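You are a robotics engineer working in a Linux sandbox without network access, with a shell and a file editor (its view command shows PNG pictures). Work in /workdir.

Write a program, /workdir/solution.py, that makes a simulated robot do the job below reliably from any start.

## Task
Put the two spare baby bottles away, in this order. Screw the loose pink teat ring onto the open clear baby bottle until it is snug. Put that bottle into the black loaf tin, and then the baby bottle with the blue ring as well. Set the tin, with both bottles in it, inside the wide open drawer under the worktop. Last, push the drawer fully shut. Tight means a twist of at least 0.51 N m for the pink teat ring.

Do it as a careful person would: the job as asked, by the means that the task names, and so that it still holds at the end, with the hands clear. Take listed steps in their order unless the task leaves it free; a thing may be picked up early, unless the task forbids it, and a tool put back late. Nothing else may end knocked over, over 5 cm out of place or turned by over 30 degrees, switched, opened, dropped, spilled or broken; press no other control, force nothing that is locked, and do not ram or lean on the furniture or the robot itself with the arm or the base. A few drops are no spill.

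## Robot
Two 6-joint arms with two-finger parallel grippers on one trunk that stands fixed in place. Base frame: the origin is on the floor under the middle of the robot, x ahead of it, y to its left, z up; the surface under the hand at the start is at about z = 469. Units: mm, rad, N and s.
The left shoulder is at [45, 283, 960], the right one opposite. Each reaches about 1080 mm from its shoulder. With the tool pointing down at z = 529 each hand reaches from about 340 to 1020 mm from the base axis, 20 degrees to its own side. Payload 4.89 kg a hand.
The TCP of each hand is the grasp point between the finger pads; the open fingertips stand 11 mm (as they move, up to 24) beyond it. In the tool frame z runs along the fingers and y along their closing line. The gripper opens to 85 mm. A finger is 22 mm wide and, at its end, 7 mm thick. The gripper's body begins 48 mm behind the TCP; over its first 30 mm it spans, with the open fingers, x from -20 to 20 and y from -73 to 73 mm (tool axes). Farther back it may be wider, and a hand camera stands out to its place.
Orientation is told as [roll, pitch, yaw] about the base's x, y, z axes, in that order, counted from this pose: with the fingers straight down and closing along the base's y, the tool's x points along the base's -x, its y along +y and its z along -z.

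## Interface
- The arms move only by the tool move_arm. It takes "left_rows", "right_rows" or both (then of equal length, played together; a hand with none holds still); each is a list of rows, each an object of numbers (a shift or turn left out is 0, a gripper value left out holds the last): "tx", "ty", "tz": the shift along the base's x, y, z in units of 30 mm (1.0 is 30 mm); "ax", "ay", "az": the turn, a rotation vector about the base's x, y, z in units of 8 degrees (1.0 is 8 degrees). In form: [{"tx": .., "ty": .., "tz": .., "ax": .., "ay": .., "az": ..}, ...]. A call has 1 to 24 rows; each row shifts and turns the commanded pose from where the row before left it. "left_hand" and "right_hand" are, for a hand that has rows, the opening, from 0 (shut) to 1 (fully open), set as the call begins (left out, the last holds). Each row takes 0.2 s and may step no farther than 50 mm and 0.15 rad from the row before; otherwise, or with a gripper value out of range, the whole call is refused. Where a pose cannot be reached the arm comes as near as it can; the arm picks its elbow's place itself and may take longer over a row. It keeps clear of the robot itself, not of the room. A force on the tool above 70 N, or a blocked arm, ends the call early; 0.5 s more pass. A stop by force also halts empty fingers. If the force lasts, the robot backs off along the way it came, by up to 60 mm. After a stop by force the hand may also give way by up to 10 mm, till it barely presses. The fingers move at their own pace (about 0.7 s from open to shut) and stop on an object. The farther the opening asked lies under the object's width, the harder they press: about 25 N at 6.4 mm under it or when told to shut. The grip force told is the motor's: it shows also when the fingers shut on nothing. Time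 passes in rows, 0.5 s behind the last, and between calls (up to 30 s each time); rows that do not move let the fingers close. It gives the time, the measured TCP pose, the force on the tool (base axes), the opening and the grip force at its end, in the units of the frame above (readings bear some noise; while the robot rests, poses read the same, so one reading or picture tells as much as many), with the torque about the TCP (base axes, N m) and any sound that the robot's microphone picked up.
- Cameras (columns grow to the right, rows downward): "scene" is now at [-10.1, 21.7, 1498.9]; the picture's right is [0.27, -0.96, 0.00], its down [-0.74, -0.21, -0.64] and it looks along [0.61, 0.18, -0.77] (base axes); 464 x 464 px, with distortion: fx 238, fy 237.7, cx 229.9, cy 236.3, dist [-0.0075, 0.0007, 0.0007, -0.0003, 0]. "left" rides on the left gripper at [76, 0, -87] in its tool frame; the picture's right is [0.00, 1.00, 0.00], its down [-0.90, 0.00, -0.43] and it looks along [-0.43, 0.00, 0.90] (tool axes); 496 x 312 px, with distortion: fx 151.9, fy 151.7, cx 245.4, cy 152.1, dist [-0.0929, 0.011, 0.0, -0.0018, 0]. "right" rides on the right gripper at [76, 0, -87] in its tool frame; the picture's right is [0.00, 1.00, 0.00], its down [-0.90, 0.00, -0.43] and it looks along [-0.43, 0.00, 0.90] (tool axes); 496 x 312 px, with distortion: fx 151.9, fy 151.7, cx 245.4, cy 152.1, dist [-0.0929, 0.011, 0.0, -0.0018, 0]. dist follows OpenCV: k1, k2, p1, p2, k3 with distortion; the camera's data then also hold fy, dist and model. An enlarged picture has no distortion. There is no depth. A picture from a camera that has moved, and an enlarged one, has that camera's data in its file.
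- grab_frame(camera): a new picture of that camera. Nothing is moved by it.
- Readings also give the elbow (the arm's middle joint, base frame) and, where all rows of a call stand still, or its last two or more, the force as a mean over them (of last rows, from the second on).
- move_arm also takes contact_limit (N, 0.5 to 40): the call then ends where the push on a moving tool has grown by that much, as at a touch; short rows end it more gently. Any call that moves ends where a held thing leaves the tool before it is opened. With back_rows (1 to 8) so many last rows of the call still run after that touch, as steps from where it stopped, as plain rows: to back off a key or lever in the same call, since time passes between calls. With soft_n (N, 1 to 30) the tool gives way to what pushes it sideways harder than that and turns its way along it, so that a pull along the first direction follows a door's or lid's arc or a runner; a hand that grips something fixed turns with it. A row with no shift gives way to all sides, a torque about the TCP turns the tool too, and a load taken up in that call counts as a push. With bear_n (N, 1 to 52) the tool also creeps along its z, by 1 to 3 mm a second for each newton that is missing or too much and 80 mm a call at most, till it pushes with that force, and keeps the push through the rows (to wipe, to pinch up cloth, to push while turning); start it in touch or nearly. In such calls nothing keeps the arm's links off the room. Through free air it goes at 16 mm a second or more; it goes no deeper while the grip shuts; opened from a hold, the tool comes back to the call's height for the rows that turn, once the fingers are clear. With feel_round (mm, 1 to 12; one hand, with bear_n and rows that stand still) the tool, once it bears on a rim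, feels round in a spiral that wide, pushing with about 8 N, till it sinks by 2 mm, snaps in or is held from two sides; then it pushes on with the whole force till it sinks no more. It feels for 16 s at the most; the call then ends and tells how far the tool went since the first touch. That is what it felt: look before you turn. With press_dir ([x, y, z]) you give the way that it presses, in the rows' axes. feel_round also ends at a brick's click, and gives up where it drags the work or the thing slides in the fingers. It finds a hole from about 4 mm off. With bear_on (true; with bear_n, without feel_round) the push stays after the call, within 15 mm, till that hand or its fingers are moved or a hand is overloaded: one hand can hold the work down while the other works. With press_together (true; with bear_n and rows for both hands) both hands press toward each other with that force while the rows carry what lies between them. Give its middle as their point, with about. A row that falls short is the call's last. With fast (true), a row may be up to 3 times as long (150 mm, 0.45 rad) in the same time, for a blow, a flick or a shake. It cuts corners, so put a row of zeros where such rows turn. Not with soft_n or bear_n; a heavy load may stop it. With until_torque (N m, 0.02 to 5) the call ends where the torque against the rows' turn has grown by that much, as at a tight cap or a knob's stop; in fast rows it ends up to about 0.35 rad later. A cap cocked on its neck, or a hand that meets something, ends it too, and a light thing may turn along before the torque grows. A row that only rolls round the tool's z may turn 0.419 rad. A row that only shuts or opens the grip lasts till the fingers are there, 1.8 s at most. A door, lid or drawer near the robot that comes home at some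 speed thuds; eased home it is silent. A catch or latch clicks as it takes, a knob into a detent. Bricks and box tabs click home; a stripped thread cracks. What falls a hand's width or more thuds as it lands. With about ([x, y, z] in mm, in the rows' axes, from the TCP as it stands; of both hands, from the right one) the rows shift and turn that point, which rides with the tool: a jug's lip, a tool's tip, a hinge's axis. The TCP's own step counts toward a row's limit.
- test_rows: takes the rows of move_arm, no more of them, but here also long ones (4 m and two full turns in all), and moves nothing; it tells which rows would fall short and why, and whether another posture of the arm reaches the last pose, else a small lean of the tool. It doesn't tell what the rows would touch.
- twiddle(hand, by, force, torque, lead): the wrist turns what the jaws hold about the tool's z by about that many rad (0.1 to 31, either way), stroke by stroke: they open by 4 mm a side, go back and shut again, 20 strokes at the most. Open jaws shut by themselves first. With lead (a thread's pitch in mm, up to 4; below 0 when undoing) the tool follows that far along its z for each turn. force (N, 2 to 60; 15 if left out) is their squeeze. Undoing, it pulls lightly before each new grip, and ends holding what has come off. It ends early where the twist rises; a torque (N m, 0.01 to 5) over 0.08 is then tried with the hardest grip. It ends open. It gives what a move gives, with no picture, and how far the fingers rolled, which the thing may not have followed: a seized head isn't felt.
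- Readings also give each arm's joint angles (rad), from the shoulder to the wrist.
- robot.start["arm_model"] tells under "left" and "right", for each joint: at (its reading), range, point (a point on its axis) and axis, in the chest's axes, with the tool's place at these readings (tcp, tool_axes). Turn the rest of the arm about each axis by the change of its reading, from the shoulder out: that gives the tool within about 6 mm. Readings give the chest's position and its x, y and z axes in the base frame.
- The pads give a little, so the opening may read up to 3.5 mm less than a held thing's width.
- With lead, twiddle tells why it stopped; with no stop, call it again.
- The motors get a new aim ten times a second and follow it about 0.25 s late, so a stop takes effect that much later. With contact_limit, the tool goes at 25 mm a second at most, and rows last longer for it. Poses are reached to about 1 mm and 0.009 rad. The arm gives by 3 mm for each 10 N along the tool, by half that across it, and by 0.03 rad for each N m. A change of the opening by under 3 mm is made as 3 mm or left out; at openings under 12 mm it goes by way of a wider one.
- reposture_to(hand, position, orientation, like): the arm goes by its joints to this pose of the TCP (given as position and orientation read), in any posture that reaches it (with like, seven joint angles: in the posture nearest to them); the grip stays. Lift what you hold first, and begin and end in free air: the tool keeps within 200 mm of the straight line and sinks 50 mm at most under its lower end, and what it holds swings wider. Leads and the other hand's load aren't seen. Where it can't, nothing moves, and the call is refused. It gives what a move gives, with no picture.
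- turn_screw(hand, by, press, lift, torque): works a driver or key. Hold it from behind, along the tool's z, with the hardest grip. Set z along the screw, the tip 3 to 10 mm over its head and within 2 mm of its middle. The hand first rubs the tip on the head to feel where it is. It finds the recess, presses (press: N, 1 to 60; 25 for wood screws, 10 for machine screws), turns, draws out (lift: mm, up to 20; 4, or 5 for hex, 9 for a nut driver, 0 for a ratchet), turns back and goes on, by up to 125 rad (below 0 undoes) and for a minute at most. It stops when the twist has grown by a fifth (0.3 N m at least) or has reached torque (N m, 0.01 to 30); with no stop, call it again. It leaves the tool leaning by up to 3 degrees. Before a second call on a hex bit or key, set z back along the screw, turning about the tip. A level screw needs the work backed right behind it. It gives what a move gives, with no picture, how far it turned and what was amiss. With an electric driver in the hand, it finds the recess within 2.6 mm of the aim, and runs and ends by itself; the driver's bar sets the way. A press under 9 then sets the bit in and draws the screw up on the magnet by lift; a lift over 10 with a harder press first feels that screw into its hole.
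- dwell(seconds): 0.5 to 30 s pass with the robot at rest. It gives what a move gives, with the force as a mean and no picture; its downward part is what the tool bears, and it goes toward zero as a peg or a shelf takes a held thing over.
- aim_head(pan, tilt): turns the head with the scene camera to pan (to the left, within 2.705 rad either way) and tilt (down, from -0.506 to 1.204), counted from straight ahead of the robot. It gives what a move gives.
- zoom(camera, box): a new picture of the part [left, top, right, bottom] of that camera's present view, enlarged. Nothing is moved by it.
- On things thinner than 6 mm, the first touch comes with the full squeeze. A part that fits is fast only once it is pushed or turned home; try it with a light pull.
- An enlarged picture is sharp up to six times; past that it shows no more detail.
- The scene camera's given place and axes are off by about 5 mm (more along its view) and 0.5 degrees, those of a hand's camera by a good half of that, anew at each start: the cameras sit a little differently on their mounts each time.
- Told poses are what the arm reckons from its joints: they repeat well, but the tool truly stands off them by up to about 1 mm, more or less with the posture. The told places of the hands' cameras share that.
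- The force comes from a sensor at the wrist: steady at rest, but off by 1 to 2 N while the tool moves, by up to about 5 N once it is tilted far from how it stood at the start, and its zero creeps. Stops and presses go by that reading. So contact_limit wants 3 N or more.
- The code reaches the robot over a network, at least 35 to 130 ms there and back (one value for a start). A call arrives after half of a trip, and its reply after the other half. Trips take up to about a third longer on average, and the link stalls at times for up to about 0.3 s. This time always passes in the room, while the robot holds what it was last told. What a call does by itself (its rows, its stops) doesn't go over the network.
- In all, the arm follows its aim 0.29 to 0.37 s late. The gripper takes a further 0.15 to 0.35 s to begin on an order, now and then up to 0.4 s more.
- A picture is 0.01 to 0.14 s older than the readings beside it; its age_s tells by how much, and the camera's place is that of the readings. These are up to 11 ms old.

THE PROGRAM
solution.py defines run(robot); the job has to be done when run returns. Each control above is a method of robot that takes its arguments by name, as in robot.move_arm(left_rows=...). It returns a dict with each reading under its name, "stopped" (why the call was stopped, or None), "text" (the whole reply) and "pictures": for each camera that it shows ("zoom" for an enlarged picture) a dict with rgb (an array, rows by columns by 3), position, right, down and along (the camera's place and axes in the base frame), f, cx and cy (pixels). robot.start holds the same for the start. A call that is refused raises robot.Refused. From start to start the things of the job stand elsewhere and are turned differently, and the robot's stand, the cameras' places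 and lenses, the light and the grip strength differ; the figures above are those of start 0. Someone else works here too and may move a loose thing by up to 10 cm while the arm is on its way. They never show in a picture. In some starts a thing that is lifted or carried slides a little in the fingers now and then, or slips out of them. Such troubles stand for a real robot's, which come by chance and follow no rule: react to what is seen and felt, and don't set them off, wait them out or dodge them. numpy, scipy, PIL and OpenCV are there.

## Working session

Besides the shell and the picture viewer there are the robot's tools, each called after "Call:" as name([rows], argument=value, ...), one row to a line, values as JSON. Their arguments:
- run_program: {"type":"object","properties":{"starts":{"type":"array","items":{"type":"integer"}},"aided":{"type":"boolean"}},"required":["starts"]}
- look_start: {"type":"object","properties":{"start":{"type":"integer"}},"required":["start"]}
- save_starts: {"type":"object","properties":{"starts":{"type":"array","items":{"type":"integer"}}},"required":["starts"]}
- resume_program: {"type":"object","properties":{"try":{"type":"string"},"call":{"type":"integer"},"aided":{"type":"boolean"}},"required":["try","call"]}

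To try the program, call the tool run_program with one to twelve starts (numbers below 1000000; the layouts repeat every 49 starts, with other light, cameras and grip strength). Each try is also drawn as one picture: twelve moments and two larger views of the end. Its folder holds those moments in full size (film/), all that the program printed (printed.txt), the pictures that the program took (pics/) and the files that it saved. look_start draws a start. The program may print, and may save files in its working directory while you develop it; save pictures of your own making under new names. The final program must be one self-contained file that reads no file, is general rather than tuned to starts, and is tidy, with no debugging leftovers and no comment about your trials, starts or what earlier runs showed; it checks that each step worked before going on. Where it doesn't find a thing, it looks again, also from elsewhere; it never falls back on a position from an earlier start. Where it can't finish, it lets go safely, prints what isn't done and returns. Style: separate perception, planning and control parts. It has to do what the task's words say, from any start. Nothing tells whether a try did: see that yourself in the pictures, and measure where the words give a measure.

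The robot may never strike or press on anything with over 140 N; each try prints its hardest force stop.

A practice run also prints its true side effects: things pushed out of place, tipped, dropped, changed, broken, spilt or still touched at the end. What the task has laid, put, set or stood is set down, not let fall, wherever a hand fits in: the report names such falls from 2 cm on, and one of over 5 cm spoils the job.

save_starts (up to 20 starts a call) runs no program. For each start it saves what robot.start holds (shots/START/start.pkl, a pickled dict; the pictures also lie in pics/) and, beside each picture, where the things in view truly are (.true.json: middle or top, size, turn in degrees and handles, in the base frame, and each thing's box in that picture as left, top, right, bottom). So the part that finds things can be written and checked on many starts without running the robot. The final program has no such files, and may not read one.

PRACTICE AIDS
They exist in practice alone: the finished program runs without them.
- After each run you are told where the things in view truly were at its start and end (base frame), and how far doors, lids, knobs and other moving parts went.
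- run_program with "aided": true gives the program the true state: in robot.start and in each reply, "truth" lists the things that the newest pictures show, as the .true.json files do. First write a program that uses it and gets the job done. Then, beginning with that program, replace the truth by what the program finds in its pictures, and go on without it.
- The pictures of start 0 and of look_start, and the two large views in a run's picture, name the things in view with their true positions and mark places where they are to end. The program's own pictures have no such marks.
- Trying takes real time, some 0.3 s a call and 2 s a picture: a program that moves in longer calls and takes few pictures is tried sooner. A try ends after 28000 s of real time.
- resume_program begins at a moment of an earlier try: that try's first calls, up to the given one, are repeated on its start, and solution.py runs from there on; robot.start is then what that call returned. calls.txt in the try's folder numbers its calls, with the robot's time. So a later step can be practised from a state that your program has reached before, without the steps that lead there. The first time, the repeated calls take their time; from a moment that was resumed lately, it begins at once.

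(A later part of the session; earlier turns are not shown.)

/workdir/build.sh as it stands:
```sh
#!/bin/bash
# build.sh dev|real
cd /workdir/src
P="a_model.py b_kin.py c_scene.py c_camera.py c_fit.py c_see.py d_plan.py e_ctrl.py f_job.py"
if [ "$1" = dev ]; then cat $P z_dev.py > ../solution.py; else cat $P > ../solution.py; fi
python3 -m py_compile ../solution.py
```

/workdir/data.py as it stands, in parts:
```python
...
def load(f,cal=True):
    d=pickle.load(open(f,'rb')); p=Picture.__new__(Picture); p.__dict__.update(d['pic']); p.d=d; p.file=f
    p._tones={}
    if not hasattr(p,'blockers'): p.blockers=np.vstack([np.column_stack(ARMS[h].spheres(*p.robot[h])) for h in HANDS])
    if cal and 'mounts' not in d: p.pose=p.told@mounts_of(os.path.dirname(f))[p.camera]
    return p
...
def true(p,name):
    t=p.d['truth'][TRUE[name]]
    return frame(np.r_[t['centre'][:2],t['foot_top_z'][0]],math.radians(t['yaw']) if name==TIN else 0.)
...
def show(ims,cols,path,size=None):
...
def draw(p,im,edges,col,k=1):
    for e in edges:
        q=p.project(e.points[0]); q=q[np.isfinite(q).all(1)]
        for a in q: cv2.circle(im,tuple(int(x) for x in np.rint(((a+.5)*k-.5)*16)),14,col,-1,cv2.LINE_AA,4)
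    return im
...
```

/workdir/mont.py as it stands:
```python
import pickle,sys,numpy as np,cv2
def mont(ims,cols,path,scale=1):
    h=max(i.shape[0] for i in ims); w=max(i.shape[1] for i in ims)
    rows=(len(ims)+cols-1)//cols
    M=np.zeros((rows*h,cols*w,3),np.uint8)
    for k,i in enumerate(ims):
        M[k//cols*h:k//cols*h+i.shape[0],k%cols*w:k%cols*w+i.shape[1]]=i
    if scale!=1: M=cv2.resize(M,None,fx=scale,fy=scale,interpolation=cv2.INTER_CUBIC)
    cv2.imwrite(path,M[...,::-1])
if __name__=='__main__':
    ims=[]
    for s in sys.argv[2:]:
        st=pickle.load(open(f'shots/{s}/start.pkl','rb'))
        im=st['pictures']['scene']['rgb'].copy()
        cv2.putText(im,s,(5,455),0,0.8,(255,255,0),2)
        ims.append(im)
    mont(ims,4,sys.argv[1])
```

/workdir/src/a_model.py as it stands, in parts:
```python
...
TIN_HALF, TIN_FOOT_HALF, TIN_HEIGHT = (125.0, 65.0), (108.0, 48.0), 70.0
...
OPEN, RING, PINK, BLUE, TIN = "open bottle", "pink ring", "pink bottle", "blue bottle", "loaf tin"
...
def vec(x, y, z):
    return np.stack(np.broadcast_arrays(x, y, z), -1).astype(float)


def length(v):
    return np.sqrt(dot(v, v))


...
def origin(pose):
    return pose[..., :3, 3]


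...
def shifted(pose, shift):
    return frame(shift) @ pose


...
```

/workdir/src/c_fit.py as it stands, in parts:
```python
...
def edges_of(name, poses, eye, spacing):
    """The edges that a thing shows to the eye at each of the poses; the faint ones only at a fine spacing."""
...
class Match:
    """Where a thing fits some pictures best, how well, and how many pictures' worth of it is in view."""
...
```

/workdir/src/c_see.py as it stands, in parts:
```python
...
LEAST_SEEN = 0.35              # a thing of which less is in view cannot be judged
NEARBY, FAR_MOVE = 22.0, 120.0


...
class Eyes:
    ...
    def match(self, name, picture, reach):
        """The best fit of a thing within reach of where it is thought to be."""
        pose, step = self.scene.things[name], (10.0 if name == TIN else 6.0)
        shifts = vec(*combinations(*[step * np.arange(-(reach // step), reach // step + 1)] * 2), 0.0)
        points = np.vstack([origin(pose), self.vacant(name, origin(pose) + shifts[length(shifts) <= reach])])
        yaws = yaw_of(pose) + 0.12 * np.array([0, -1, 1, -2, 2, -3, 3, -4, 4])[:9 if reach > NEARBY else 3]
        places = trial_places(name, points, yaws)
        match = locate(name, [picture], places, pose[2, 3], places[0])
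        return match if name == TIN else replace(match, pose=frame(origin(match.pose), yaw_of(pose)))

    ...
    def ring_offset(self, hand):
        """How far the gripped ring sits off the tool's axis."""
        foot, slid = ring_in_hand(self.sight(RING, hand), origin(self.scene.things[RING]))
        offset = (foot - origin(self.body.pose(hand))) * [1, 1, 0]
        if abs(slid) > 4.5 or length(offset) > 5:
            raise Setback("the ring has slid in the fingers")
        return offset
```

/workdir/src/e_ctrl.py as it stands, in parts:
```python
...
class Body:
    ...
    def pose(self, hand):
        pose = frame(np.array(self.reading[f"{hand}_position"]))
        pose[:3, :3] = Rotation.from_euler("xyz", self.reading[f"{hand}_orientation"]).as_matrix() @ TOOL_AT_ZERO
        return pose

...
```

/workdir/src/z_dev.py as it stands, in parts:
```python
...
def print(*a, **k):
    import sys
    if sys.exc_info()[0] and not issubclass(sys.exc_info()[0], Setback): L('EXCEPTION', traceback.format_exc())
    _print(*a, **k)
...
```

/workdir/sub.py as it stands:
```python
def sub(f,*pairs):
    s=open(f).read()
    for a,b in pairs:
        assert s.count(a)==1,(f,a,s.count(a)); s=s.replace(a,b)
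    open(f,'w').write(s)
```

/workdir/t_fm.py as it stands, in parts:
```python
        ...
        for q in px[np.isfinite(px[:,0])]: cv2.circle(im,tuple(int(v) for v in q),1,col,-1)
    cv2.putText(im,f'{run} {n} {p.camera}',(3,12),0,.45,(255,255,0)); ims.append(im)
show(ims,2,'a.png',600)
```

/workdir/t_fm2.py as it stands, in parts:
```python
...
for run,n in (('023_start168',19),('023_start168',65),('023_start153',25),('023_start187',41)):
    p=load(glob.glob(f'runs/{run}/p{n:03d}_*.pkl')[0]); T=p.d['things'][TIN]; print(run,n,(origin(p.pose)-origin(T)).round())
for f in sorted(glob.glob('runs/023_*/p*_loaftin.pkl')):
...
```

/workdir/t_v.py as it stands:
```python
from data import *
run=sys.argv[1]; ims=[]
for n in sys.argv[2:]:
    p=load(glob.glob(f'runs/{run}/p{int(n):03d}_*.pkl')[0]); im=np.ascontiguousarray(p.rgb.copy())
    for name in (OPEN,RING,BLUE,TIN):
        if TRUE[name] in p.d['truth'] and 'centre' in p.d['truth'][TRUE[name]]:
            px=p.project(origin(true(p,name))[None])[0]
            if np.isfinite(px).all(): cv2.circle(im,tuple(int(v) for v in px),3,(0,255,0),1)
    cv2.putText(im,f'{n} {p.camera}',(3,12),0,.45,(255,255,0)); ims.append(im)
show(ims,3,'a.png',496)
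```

View /workdir/view/a.png

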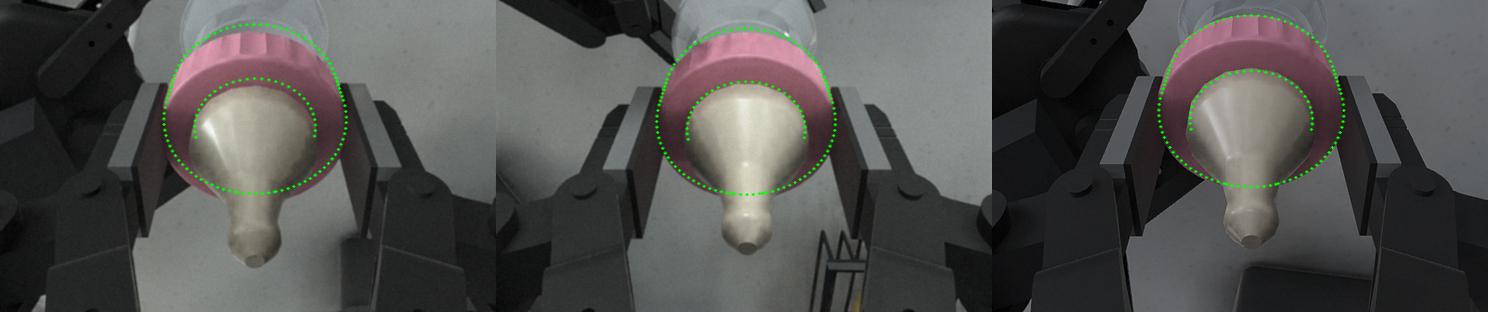

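```bash
cd /workdir && python3 - <<'E'
from sub import sub
sub('src/c_see.py',
('''        if abs(slid) > 4.5 or length(offset) > 5:
''','''        if not -7 < slid < 2.5 or length(offset) > 5:
'''),
('''        pose, step = self.scene.things[name], (10.0 if name == TIN else 6.0)
        shifts =''','''        pose, step = self.scene.things[name], (10.0 if name == TIN else 6.0)
        if name == TIN and picture.pose[2, 3] < pose[2, 3] + TIN_HEIGHT + EDGE_ON:
            return Match(pose, 0.0, 0.0)
        shifts ='''),
('''NEARBY, FAR_MOVE = 22.0, 120.0
''','''EDGE_ON = 45.0                 # nor can the tin, from less than this above its rim
NEARBY, FAR_MOVE = 22.0, 120.0
'''))
E
./build.sh dev && python3 -c "
print([l+196 for l in (8,9,10,11,13,14,15,16,19,20,24,25)])"
```

```text
[204, 205, 206, 207, 209, 210, 211, 212, 215, 216, 220, 221]
```

Call:
run_program(starts=[204,205,206,207,209,210,211,212,215,216,220,221], aided=true)

```text
start 204: the program ran to its end; ended at 487 s after 235 calls; force stops 0; side effects: none; picture: runs/024_start204/film.png
truly, at the start (base frame, mm): pink baby bottle middle [904.0, 59.0, 966.0], turned 140.0 degrees; loaf tin top [884.0, -140.0, 914.0], turned 22.0 degrees; chilled milk bottle middle [1033.0, -317.0, 966.0], turned 127.0 degrees; loaf tin middle [884.0, -140.0, 945.0], turned 22.0 degrees; wide middle drawer inside top [590.0, 230.0, 469.0], turned -90.0 degrees; wide middle drawer middle [523.0, 230.0, 519.0], slid to 420.0 (shut 0.0, open 420.0); pink teat ring middle [820.0, 290.0, 935.0], turned -90.0 degrees
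truly, at the end (base frame, mm): pink baby bottle middle [1018.0, 128.0, 529.0], turned 87.0 degrees; chilled milk bottle middle [896.0, 95.0, 529.0], turned 75.0 degrees; loaf tin middle [958.0, 109.0, 504.0], turned 15.0 degrees; wide middle drawer middle [943.0, 230.0, 519.0], slid to -0.0 (shut 0.0, open 420.0)
truly, parts that move: wide middle drawer slides from 0 (shut) to 420 (open) mm: 420 at the start, -0 to 420 on the way, -0 at the end; steriliser lid turns from 0 (shut) to 88 (open) degrees: -0 at the start, -0 to -0 on the way, -0 at the end; steriliser start button slides from 0 (shut) to 3 (open) mm: -0 at the start, -0 to -0 on the way, -0 at the end; wide top drawer slides from 0 (shut) to 420 (open) mm: 0 at the start, 0 to 0 on the way, 0 at the end
Done.
clock 487 cpu 57 pics 76

start 205: the program ran to its end; ended at 399 s after 186 calls; force stops 0; side effects: none; picture: runs/024_start205/film.png
truly, at the start (base frame, mm): pink baby bottle middle [735.0, 20.0, 966.0], turned 126.0 degrees; chilled milk bottle middle [811.0, -310.0, 966.0], turned 132.0 degrees; loaf tin middle [990.0, -191.0, 945.0], turned 84.0 degrees; wide middle drawer inside top [540.0, 180.0, 469.0], turned -90.0 degrees; wide middle drawer middle [473.0, 180.0, 519.0], slid to 420.0 (shut 0.0, open 420.0); pink teat ring middle [770.0, 240.0, 935.0], turned -90.0 degrees; blue teat ring middle [811.0, -310.0, 1037.0], turned 131.0 degrees
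truly, at the end (base frame, mm): pink baby bottle middle [976.0, 118.0, 529.0], turned 124.0 degrees; chilled milk bottle middle [975.0, 243.0, 529.0], turned 137.0 degrees; loaf tin middle [979.0, 182.0, 504.0], turned 90.0 degrees; wide middle drawer middle [893.0, 180.0, 519.0], slid to -0.0 (shut 0.0, open 420.0)
truly, parts that move: wide middle drawer slides from 0 (shut) to 420 (open) mm: 420 at the start, -0 to 420 on the way, -0 at the end; wide top drawer slides from 0 (shut) to 420 (open) mm: 0 at the start, 0 to 0 on the way, 0 at the end
Done.
clock 399 cpu 42 pics 58

start 206: the program ran to its end; ended at 497 s after 235 calls; force stops 0; side effects: none; picture: runs/024_start206/film.png
truly, at the start (base frame, mm): pink baby bottle middle [970.0, 99.0, 966.0], turned -169.0 degrees; loaf tin top [945.0, -90.0, 914.0], turned 9.0 degrees; chilled milk bottle middle [886.0, -457.0, 966.0], turned 141.0 degrees; loaf tin middle [945.0, -90.0, 945.0], turned 9.0 degrees; wide middle drawer inside top [640.0, 230.0, 469.0], turned -90.0 degrees; wide middle drawer middle [573.0, 230.0, 519.0], slid to 420.0 (shut 0.0, open 420.0); pink teat ring middle [870.0, 290.0, 935.0], turned -90.0 degrees
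truly, at the end (base frame, mm): pink baby bottle middle [1067.0, 66.0, 529.0], turned 131.0 degrees; chilled milk bottle middle [945.0, 33.0, 529.0], turned 88.0 degrees; loaf tin middle [1006.0, 48.0, 504.0], turned 15.0 degrees; wide middle drawer middle [993.0, 230.0, 519.0], slid to -0.0 (shut 0.0, open 420.0)
truly, parts that move: wide middle drawer slides from 0 (shut) to 420 (open) mm: 420 at the start, -0 to 420 on the way, -0 at the end; wide top drawer slides from 0 (shut) to 420 (open) mm: 0 at the start, 0 to 0 on the way, 0 at the end; baby top drawer slides from 0 (shut) to 420 (open) mm: 0 at the start, 0 to 0 on the way, 0 at the end
Done.
clock 497 cpu 55 pics 76

start 207: the program ran to its end; ended at 441 s after 212 calls; force stops 0; side effects: none; picture: runs/024_start207/film.png
truly, at the start (base frame, mm): pink baby bottle middle [1027.0, 32.0, 966.0], turned 103.0 degrees; loaf tin top [885.0, -142.0, 914.0], turned 2.0 degrees; chilled milk bottle middle [905.0, -466.0, 966.0], turned -11.0 degrees; loaf tin middle [885.0, -142.0, 945.0], turned 2.0 degrees; wide middle drawer inside top [540.0, 130.0, 469.0], turned -90.0 degrees; wide middle drawer middle [473.0, 130.0, 519.0], slid to 420.0 (shut 0.0, open 420.0)
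truly, at the end (base frame, mm): pink baby bottle middle [971.0, 123.0, 529.0], turned 100.0 degrees; chilled milk bottle middle [843.0, 127.0, 529.0], turned -12.0 degrees; loaf tin middle [908.0, 126.0, 504.0], turned 0.0 degrees; wide middle drawer middle [893.0, 130.0, 519.0], slid to -0.0 (shut 0.0, open 420.0)
truly, parts that move: wide middle drawer slides from 0 (shut) to 420 (open) mm: 420 at the start, -0 to 420 on the way, -0 at the end; wide top drawer slides from 0 (shut) to 420 (open) mm: 0 at the start, 0 to 0 on the way, 0 at the end
Done.
clock 440 cpu 48 pics 67

start 209: the program ran to its end; ended at 596 s after 280 calls; force stops 0; side effects: none; picture: runs/024_start209/film.png
truly, at the start (base frame, mm): pink baby bottle middle [823.0, 57.0, 966.0], turned -131.0 degrees; loaf tin top [1038.0, -189.0, 914.0], turned -39.0 degrees; chilled milk bottle middle [864.0, -497.0, 966.0], turned 87.0 degrees; loaf tin middle [1038.0, -189.0, 945.0], turned -39.0 degrees; wide middle drawer inside top [540.0, 130.0, 469.0], turned -90.0 degrees; wide middle drawer middle [473.0, 130.0, 519.0], slid to 420.0 (shut 0.0, open 420.0); pink teat ring middle [770.0, 190.0, 935.0], turned -90.0 degrees
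truly, at the end (base frame, mm): pink baby bottle middle [969.0, 125.0, 529.0], turned -93.0 degrees; chilled milk bottle middle [843.0, 125.0, 529.0], turned 142.0 degrees; loaf tin middle [907.0, 127.0, 504.0], turned 0.0 degrees; wide middle drawer middle [893.0, 130.0, 519.0], slid to -0.0 (shut 0.0, open 420.0)
truly, parts that move: wide middle drawer slides from 0 (shut) to 420 (open) mm: 420 at the start, -0 to 420 on the way, -0 at the end; wide top drawer slides from 0 (shut) to 420 (open) mm: 0 at the start, 0 to 0 on the way, 0 at the end
Setback: the open bottle is not to be seen at its place
Done.
clock 596 cpu 98 pics 94

start 210: the program ran to its end; ended at 454 s after 211 calls; force stops 0; side effects: none; picture: runs/024_start210/film.png
truly, at the start (base frame, mm): pink baby bottle middle [822.0, 19.0, 966.0], turned 171.0 degrees; loaf tin top [778.0, -210.0, 914.0], turned 49.0 degrees; chilled milk bottle middle [989.0, -503.0, 966.0], turned 87.0 degrees; loaf tin middle [778.0, -210.0, 945.0], turned 49.0 degrees; wide middle drawer inside top [540.0, 130.0, 469.0], turned -90.0 degrees; wide middle drawer middle [473.0, 130.0, 519.0], slid to 420.0 (shut 0.0, open 420.0); pink teat ring middle [770.0, 190.0, 935.0], turned -90.0 degrees
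truly, at the end (base frame, mm): pink baby bottle middle [941.0, 174.0, 529.0], turned 160.0 degrees; chilled milk bottle middle [853.0, 87.0, 529.0], turned 83.0 degrees; loaf tin middle [901.0, 129.0, 504.0], turned 45.0 degrees; wide middle drawer middle [893.0, 130.0, 519.0], slid to -0.0 (shut 0.0, open 420.0)
truly, parts that move: wide middle drawer slides from 0 (shut) to 420 (open) mm: 420 at the start, -0 to 420 on the way, -0 at the end; wide top drawer slides from 0 (shut) to 420 (open) mm: 0 at the start, 0 to 0 on the way, 0 at the end
Done.
clock 454 cpu 59 pics 67

start 211: the program ran to its end; ended at 488 s after 237 calls; force stops 0; side effects: none; picture: runs/024_start211/film.png
truly, at the start (base frame, mm): pink baby bottle middle [917.0, 167.0, 966.0], turned -143.0 degrees; loaf tin top [770.0, -179.0, 914.0], turned 114.0 degrees; chilled milk bottle middle [1085.0, -176.0, 966.0], turned -27.0 degrees; loaf tin middle [770.0, -179.0, 945.0], turned 114.0 degrees; wide middle drawer inside top [540.0, 230.0, 469.0], turned -90.0 degrees; wide middle drawer middle [473.0, 230.0, 519.0], slid to 420.0 (shut 0.0, open 420.0)
truly, at the end (base frame, mm): pink baby bottle middle [984.0, 161.0, 529.0], turned -168.0 degrees; chilled milk bottle middle [982.0, 284.0, 529.0], turned -54.0 degrees; loaf tin middle [984.0, 224.0, 504.0], turned 90.0 degrees; wide middle drawer middle [893.0, 230.0, 519.0], slid to -0.0 (shut 0.0, open 420.0)
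truly, parts that move: wide middle drawer slides from 0 (shut) to 420 (open) mm: 420 at the start, -0 to 420 on the way, -0 at the end; wide top drawer slides from 0 (shut) to 420 (open) mm: 0 at the start, 0 to 0 on the way, 0 at the end
Setback: the open bottle slipped out of the fingers
Done.
clock 488 cpu 61 pics 78

start 212: the program ran to its end; ended at 527 s after 248 calls; force stops 0; side effects: none; picture: runs/024_start212/film.png
truly, at the start (base frame, mm): pink baby bottle middle [940.0, 170.0, 966.0], turned 137.0 degrees; loaf tin top [995.0, -185.0, 914.0], turned -159.0 degrees; chilled milk bottle middle [798.0, -313.0, 966.0], turned 23.0 degrees; loaf tin middle [995.0, -185.0, 945.0], turned -159.0 degrees; wide middle drawer inside top [540.0, 230.0, 469.0], turned -90.0 degrees; wide middle drawer middle [473.0, 230.0, 519.0], slid to 420.0 (shut 0.0, open 420.0); pink teat ring middle [770.0, 290.0, 935.0], turned -90.0 degrees; blue teat ring middle [798.0, -313.0, 1037.0], turned 23.0 degrees
truly, at the end (base frame, mm): pink baby bottle middle [967.0, 228.0, 529.0], turned -175.0 degrees; chilled milk bottle middle [841.0, 226.0, 529.0], turned 61.0 degrees; loaf tin middle [905.0, 230.0, 504.0], turned -180.0 degrees; wide middle drawer middle [893.0, 230.0, 519.0], slid to -0.0 (shut 0.0, open 420.0)
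truly, parts that move: wide middle drawer slides from 0 (shut) to 420 (open) mm: 420 at the start, -0 to 420 on the way, -0 at the end; wide top drawer slides from 0 (shut) to 420 (open) mm: 0 at the start, 0 to 0 on the way, 0 at the end
Setback: the open bottle is not where it was
Done.
clock 527 cpu 68 pics 81

start 215: the program ran to its end; ended at 489 s after 235 calls; force stops 0; side effects: none; picture: runs/024_start215/film.png
truly, at the start (base frame, mm): pink baby bottle middle [760.0, -80.0, 966.0], turned 147.0 degrees; loaf tin top [1022.0, -75.0, 914.0], turned 160.0 degrees; chilled milk bottle middle [1012.0, -283.0, 966.0], turned -18.0 degrees; loaf tin middle [1022.0, -75.0, 945.0], turned 160.0 degrees; wide middle drawer inside top [590.0, 180.0, 469.0], turned -90.0 degrees; wide middle drawer middle [523.0, 180.0, 519.0], slid to 420.0 (shut 0.0, open 420.0); pink teat ring middle [820.0, 240.0, 935.0], turned -90.0 degrees
truly, at the end (base frame, mm): pink baby bottle middle [1019.0, 174.0, 529.0], turned -159.0 degrees; chilled milk bottle middle [893.0, 176.0, 529.0], turned 35.0 degrees; loaf tin middle [957.0, 178.0, 504.0], turned 180.0 degrees; wide middle drawer middle [943.0, 180.0, 519.0], slid to -0.0 (shut 0.0, open 420.0)
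truly, parts that move: wide middle drawer slides from 0 (shut) to 420 (open) mm: 420 at the start, -0 to 420 on the way, -0 at the end; wide top drawer slides from 0 (shut) to 420 (open) mm: 0 at the start, 0 to 0 on the way, 0 at the end
Done.
clock 489 cpu 67 pics 76

start 216: the program ran to its end; ended at 480 s after 231 calls; force stops 0; side effects: none; picture: runs/024_start216/film.png
truly, at the start (base frame, mm): pink baby bottle middle [933.0, -20.0, 966.0], turned 82.0 degrees; chilled milk bottle middle [955.0, -589.0, 966.0], turned -129.0 degrees; loaf tin middle [1051.0, -169.0, 945.0], turned -92.0 degrees; wide middle drawer inside top [590.0, 130.0, 469.0], turned -90.0 degrees; wide middle drawer middle [523.0, 130.0, 519.0], slid to 420.0 (shut 0.0, open 420.0); pink teat ring middle [820.0, 190.0, 935.0], turned -90.0 degrees
truly, at the end (base frame, mm): pink baby bottle middle [1014.0, 87.0, 529.0], turned 8.0 degrees; chilled milk bottle middle [896.0, 54.0, 529.0], turned 159.0 degrees; loaf tin middle [957.0, 68.0, 504.0], turned -165.0 degrees; wide middle drawer middle [943.0, 130.0, 519.0], slid to -0.0 (shut 0.0, open 420.0)
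truly, parts that move: wide middle drawer slides from 0 (shut) to 420 (open) mm: 420 at the start, -0 to 420 on the way, -0 at the end; wide top drawer slides from 0 (shut) to 420 (open) mm: 0 at the start, 0 to 0 on the way, 0 at the end; baby top drawer slides from 0 (shut) to 420 (open) mm: 0 at the start, 0 to 0 on the way, 0 at the end
Done.
clock 480 cpu 60 pics 76

start 220: the program ran to its end; ended at 440 s after 211 calls; force stops 0; side effects: none; picture: runs/024_start220/film.png
truly, at the start (base frame, mm): pink baby bottle middle [914.0, 79.0, 966.0], turned 166.0 degrees; loaf tin top [835.0, -81.0, 914.0], turned 172.0 degrees; chilled milk bottle middle [818.0, -367.0, 966.0], turned 53.0 degrees; loaf tin middle [835.0, -81.0, 945.0], turned 172.0 degrees; wide middle drawer inside top [540.0, 180.0, 469.0], turned -90.0 degrees; wide middle drawer middle [473.0, 180.0, 519.0], slid to 420.0 (shut 0.0, open 420.0); blue teat ring middle [818.0, -367.0, 1037.0], turned 53.0 degrees; pink teat ring middle [770.0, 240.0, 935.0], turned -90.0 degrees
truly, at the end (base frame, mm): pink baby bottle middle [967.0, 174.0, 529.0], turned 152.0 degrees; chilled milk bottle middle [844.0, 192.0, 529.0], turned 61.0 degrees; loaf tin middle [905.0, 177.0, 504.0], turned -180.0 degrees; wide middle drawer middle [893.0, 180.0, 519.0], slid to -0.0 (shut 0.0, open 420.0)
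truly, parts that move: wide middle drawer slides from 0 (shut) to 420 (open) mm: 420 at the start, -0 to 420 on the way, -0 at the end; wide top drawer slides from 0 (shut) to 420 (open) mm: 0 at the start, 0 to 0 on the way, 0 at the end
Done.
clock 440 cpu 53 pics 67

start 221: the program ran to its end; ended at 485 s after 235 calls; force stops 0; side effects: none; picture: runs/024_start221/film.png
truly, at the start (base frame, mm): pink baby bottle middle [759.0, -38.0, 966.0], turned -21.0 degrees; chilled milk bottle middle [985.0, -327.0, 966.0], turned -46.0 degrees; loaf tin middle [987.0, -72.0, 945.0], turned 57.0 degrees; wide middle drawer inside top [590.0, 180.0, 469.0], turned -90.0 degrees; wide middle drawer middle [523.0, 180.0, 519.0], slid to 420.0 (shut 0.0, open 420.0)
truly, at the end (base frame, mm): pink baby bottle middle [1014.0, 135.0, 529.0], turned -65.0 degrees; chilled milk bottle middle [892.0, 106.0, 529.0], turned -88.0 degrees; loaf tin middle [955.0, 121.0, 504.0], turned 15.0 degrees; wide middle drawer middle [943.0, 180.0, 519.0], slid to -0.0 (shut 0.0, open 420.0)
truly, parts that move: wide middle drawer slides from 0 (shut) to 420 (open) mm: 420 at the start, -0 to 420 on the way, -0 at the end; wide top drawer slides from 0 (shut) to 420 (open) mm: 0 at the start, 0 to 0 on the way, 0 at the end
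Done.
clock 484 cpu 68 pics 76
```

```bash
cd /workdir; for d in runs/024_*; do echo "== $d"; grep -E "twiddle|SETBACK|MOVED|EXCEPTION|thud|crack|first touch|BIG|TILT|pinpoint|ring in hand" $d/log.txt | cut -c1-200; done
```

```text
== runs/024_start204
   3.5 search 3 pics 8s: loaf tin q0.60 s1.6 err 3.5 dz 0 yaw 0.9; blue bottle q0.49 s1.0 err 1114.3 dz 0 BIG; pink ring q0.48 s2.9 err 1.9 dz 0; open bottle q0.51 s1.1 err 4.6 dz 0
 130.9 pinpoint open bottle q0.34 shift 3.8 [818.2 152.2 910. ] err 0.9 dz -0
 158.2 ring in hand [ 0.1 -0.1  0. ] slid -2.2 err 0.9 dz 1
 199.2 twiddle left [817.6, 151.6, 1035.2] [0.1, -0.1, 0.0] 64.7 0.0 ['fingers rolled: 4.416', 'strokes: 4', 'stopped: the twist at the wrist rose to the torque asked for']
== runs/024_start205
  84.2 pinpoint open bottle q0.41 shift 6.3 [735.5  21.1 910. ] err 1.3 dz 0
 111.9 ring in hand [0.9 0.3 0. ] slid -2.2 err 2.4 dz -0
 155.1 twiddle left [734.3, 19.8, 1035.6] [-0.2, -0.3, 0.0] 65.2 0.0 ['fingers rolled: 4.206', 'strokes: 4', 'stopped: the twist at the wrist rose to the torque asked for']
== runs/024_start206
 132.7 pinpoint open bottle q0.38 shift 3.1 [832.6 178.3 910. ] err 1.3 dz 0
 160.0 ring in hand [1.1 0.6 0. ] slid -2.1 err 1.2 dz 0
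 168.8 move_arm left [833.0, 177.4, 1037.6] [0.2, 0.4, 1.6] 52.1 43.8 ['the left tool went since the first touch: [1.2, -0.4, -7.3]', 'stopped in row 2 (left hand): it sank and bears again, or is held
 205.7 twiddle left [833.8, 177.8, 1035.2] [0.4, 0.2, 0.2] 64.7 0.1 ['fingers rolled: 4.433', 'strokes: 4', 'stopped: the twist at the wrist rose to the torque asked for']
== runs/024_start207
 129.8 pinpoint open bottle q0.30 shift 3.9 [766.   49.2 910. ] err 1.0 dz 0
 156.0 ring in hand [ 0.9  0.2 -0. ] slid -3.8 err 3.3 dz 1
 167.4 move_arm left [767.1, 50.2, 1037.6] [0.0, -0.1, 0.1] 51.5 34.8 ['the left tool went since the first touch: [1.3, 0.9, -7.4]', 'stopped in row 2 (left hand): it sank and bears again, or is held 
 202.6 twiddle left [766.6, 51.0, 1035.7] [-0.2, -0.1, -0.3] 64.9 0.0 ['fingers rolled: 4.608', 'strokes: 4', 'stopped: the twist at the wrist rose to the torque asked for']
== runs/024_start209
 112.0 SETBACK the open bottle is not to be seen at its place
 112.0 inspect p24 right open bottle q-0.04 s1.00 shift 15.9 err 65.3 dz 0 BIG
 238.5 pinpoint open bottle q0.34 shift 1.5 [769.6  27.5 910. ] err 0.7 dz 0
 266.3 ring in hand [0.5 0.4 0. ] slid -2.6 err 1.3 dz -0
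 308.6 twiddle left [769.1, 27.2, 1034.4] [-0.1, -0.2, -0.1] 64.8 0.1 ['fingers rolled: 4.503', 'strokes: 4', 'stopped: the twist at the wrist rose to the torque asked for']
== runs/024_start210
 140.6 pinpoint open bottle q0.42 shift 1.0 [768.6  27.5 910. ] err 0.6 dz 0
 169.1 ring in hand [ 0.6  0.  -0. ] slid -1.5 err 0.2 dz 0
 212.7 twiddle left [768.2, 26.3, 1035.6] [-0.2, -0.1, -0.1] 64.7 0.0 ['fingers rolled: 4.503', 'strokes: 4', 'stopped: the twist at the wrist rose to the torque asked for']
== runs/024_start211
  67.9 SETBACK stopped in row 6 (right hand): the held thing left the tool; the commanded pose is now the measured one
  67.9 SETBACK the open bottle slipped out of the fingers
 116.4 MOVED p27 left blue bottle [-22.  25.   0.] err 34.3 dz 0 BIG
 123.3 MOVED p28 scene blue bottle [ 21. -25.   0.] err 4.4 dz 0
 178.3 pinpoint open bottle q0.35 shift 3.5 [767. 102. 910.] err 1.0 dz 0
 205.6 ring in hand [-0.1  0.3 -0. ] slid -2.9 err 1.9 dz -0
 216.2 move_arm left [767.3, 102.6, 1039.4] [1.6, 0.4, 0.6] 51.8 25.0 ['the left tool went since the first touch: [0.8, 1.0, -6.2]', 'stopped in row 2 (left hand): it sank and bears again, or is held 
 250.8 twiddle left [766.9, 102.8, 1035.3] [0.5, -0.5, 0.0] 65.6 0.0 ['fingers rolled: 4.259', 'strokes: 4', 'stopped: the twist at the wrist rose to the torque asked for']
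== runs/024_start212
   3.5 search 3 pics 9s: loaf tin q0.55 s1.3 err 2.7 dz 0 yaw 1.3; blue bottle q0.51 s2.3 err 5.9 dz 0; pink ring q0.49 s3.0 err 1.7 dz 0; open bottle q0.21 s1.4 err 11.9 dz 0 BIG
  53.4 MOVED p14 right open bottle [-57.   8.   0.] err 7.4 dz 0
  53.4 SETBACK the open bottle is not where it was
 160.2 pinpoint open bottle q0.35 shift 4.0 [827.1 156.9 910. ] err 0.9 dz 0
 189.1 ring in hand [ 0.3  0.2 -0. ] slid -2.0 err 1.0 dz 0
 229.9 twiddle left [826.4, 154.9, 1035.8] [0.5, 0.0, -0.5] 64.8 0.0 ['fingers rolled: 4.206', 'strokes: 4', 'stopped: the twist at the wrist rose to the torque asked for']
== runs/024_start215
 140.9 pinpoint open bottle q0.41 shift 5.1 [801.4  99.8 910. ] err 1.3 dz 0
 168.1 ring in hand [-0.7 -0.1  0. ] slid -1.3 err 0.1 dz 0
 208.3 twiddle left [800.8, 99.3, 1035.2] [-0.1, 0.3, 0.1] 65.2 0.1 ['fingers rolled: 4.52', 'strokes: 4', 'stopped: the twist at the wrist rose to the torque asked for']
== runs/024_start216
  80.0 MOVED p18 left loaf tin [ 23. -26.   0.] err 36.3 dz 0 yaw -0.1 BIG
  87.1 MOVED p20 scene loaf tin [-26.  24.   0.] err 1.9 dz 0 yaw 0.1
 127.8 pinpoint open bottle q0.37 shift 3.2 [783.7  77.1 910. ] err 0.3 dz 0
 156.7 ring in hand [-0.5 -0.1 -0. ] slid -3.1 err 1.5 dz 0
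 200.2 twiddle left [784.6, 77.3, 1034.2] [0.0, 0.1, 0.0] 65.1 0.1 ['fingers rolled: 3.752', 'strokes: 4', 'stopped: the twist at the wrist rose to the torque asked for']
== runs/024_start220
 128.6 pinpoint open bottle q0.42 shift 1.2 [802.5 101.7 910. ] err 0.8 dz 0
 157.0 ring in hand [-0.5 -0.5  0. ] slid -3.4 err 1.2 dz -0
 199.9 twiddle left [800.5, 102.3, 1036.6] [0.3, 0.3, -0.6] 64.4 0.0 ['fingers rolled: 3.84', 'strokes: 4', 'stopped: the twist at the wrist rose to the torque asked for']
== runs/024_start221
   3.8 search 3 pics 10s: loaf tin q0.59 s1.2 err 2.3 dz 0 yaw 0.5; blue bottle q0.48 s0.7 err 1077.9 dz 0 BIG; pink ring q0.45 s2.9 at [231  61 910]; open bottle q0.39 s0.6 err 368.3 dz 0 BIG
 141.2 pinpoint open bottle q0.39 shift 4.9 [799.9 104.1 910. ] err 0.2 dz 0
 168.1 ring in hand [ 0.5 -0.1  0. ] slid -1.9 err 1.0 dz -0
 207.8 twiddle left [800.2, 103.5, 1034.8] [-0.3, 0.2, 0.1] 64.8 0.0 ['fingers rolled: 4.538', 'strokes: 4', 'stopped: the twist at the wrist rose to the torque asked for']
```

```bash
cd /workdir && for s in 204 221; do grep -E "search|room" runs/024_start$s/log.txt | cut -c1-260; done; grep -B4 -A6 "not to be seen" runs/024_start209/log.txt | cut -c1-200; python3 t_v.py 024_start204 4 5 7 8 9 10 && cp view/a.png view/b.png; cat > t_fm3.py <<'E'
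from data import *
ims=[]
for run,n,name,new in (('024_start211',27,BLUE,(-22,25)),('024_start216',18,TIN,(23,-26)),('024_start209',23,OPEN,(0,0)),('024_start209',24,OPEN,(0,0))):
    p=load(glob.glob(f'runs/{run}/p{n:03d}_*.pkl')[0]); im=np.ascontiguousarray(p.rgb.copy())
    T=p.d['things'][name]; print(run,n,(origin(p.pose)-origin(T)).round())
    for pose,col in ((true(p,name),(0,255,0)),(shifted(T,vec(*new,0)),(255,0,0))):
        draw(p,im,edges_of(name,pose[None],origin(p.pose),4.)[:1],col)
    cv2.putText(im,f'{run} {n} {p.camera}',(3,12),0,.45,(255,255,0)); ims.append(im)
show(ims,2,'a.png',600)
E
python3 t_fm3.py; ls runs/024_start204/*.pkl | head -12
```

```text
   3.5 search 3 pics 8s: loaf tin q0.60 s1.6 err 3.5 dz 0 yaw 0.9; blue bottle q0.49 s1.0 err 1114.3 dz 0 BIG; pink ring q0.48 s2.9 err 1.9 dz 0; open bottle q0.51 s1.1 err 4.6 dz 0
   3.5 room [589.3 227.3   0. ] 0.05 [590.0, 230.0, 469.0] {'scene': [0.4, -2.2, 12.7], 'left': [1.1, -3.2, -2.8], 'right': [-3.4, 2.6, 2.1]}
  33.5 search 3 pics 10s: loaf tin q0.48 s2.0 err 3.4 dz 0 yaw -0.3; blue bottle q0.56 s1.1 err 6.3 dz 0; pink ring q0.51 s3.0 err 2.0 dz 0; open bottle q0.47 s3.0 err 2.9 dz 0
   3.8 search 3 pics 10s: loaf tin q0.59 s1.2 err 2.3 dz 0 yaw 0.5; blue bottle q0.48 s0.7 err 1077.9 dz 0 BIG; pink ring q0.45 s2.9 at [231  61 910]; open bottle q0.39 s0.6 err 368.3 dz 0 BIG
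   3.8 room [588.3 180.    0. ] -0.29 [590.0, 180.0, 469.0] {'scene': [-0.2, 0.5, 3.6], 'left': [1.3, -3.3, -1.8], 'right': [1.5, 1.0, -2.3]}
  33.0 search 3 pics 12s: loaf tin q0.55 s3.0 err 1.0 dz 0 yaw -0.6; blue bottle q0.50 s2.2 err 3.8 dz 0; pink ring q0.52 s3.0 err 1.0 dz 0 (stale); open bottle q0.26 s1.8 err 2.1 dz 0
  87.0 move_arm right [765.0, 51.1, 977.1] [1.9, 0.6, -0.8] 58.3 37.5 ["stopped in row 10 (right hand): the force on the tool changed by as much as was asked; the commanded pose now lies on the row's 
  92.2 inspect p19 right open bottle q0.38 s1.00 shift 0.7 err 1.1 dz 0
  99.4 take right open bottle p25 slack 0.0
 108.0 inspect p22 right open bottle q0.44 s1.00 shift 2.9 err 2.0 dz 0
 112.0 SETBACK the open bottle is not to be seen at its place
 112.0 inspect p24 right open bottle q-0.04 s1.00 shift 15.9 err 65.3 dz 0 BIG
 139.0 search 3 pics 2s: open bottle q0.22 s3.0 err 3.8 dz 0
 139.0 take right open bottle p35 slack 0.0
 160.6 inspect p31 right open bottle q0.41 s1.00 shift 4.5 err 1.7 dz 0
 164.1 inspect p33 right open bottle q0.38 s1.00 shift 1.6 err 1.7 dz 0
 175.8 took 59.5 mm 38 N
024_start211 27 [-355.  364.   76.]
024_start216 18 [-438.  307.  115.]
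024_start209 23 [-157.  -91.   60.]
024_start209 24 [-157.  -91.   60.]
runs/024_start204/clutter007.pkl
runs/024_start204/clutter011.pkl
runs/024_start204/p001_first.pkl
runs/024_start204/p002_first.pkl
runs/024_start204/p003_first.pkl
runs/024_start204/p004_first.pkl
runs/024_start204/p005_first.pkl
runs/024_start204/p006_survey.pkl
runs/024_start204/p007_survey.pkl
runs/024_start204/p008_survey.pkl
runs/024_start204/p009_survey.pkl
runs/024_start204/p010_survey.pkl
```

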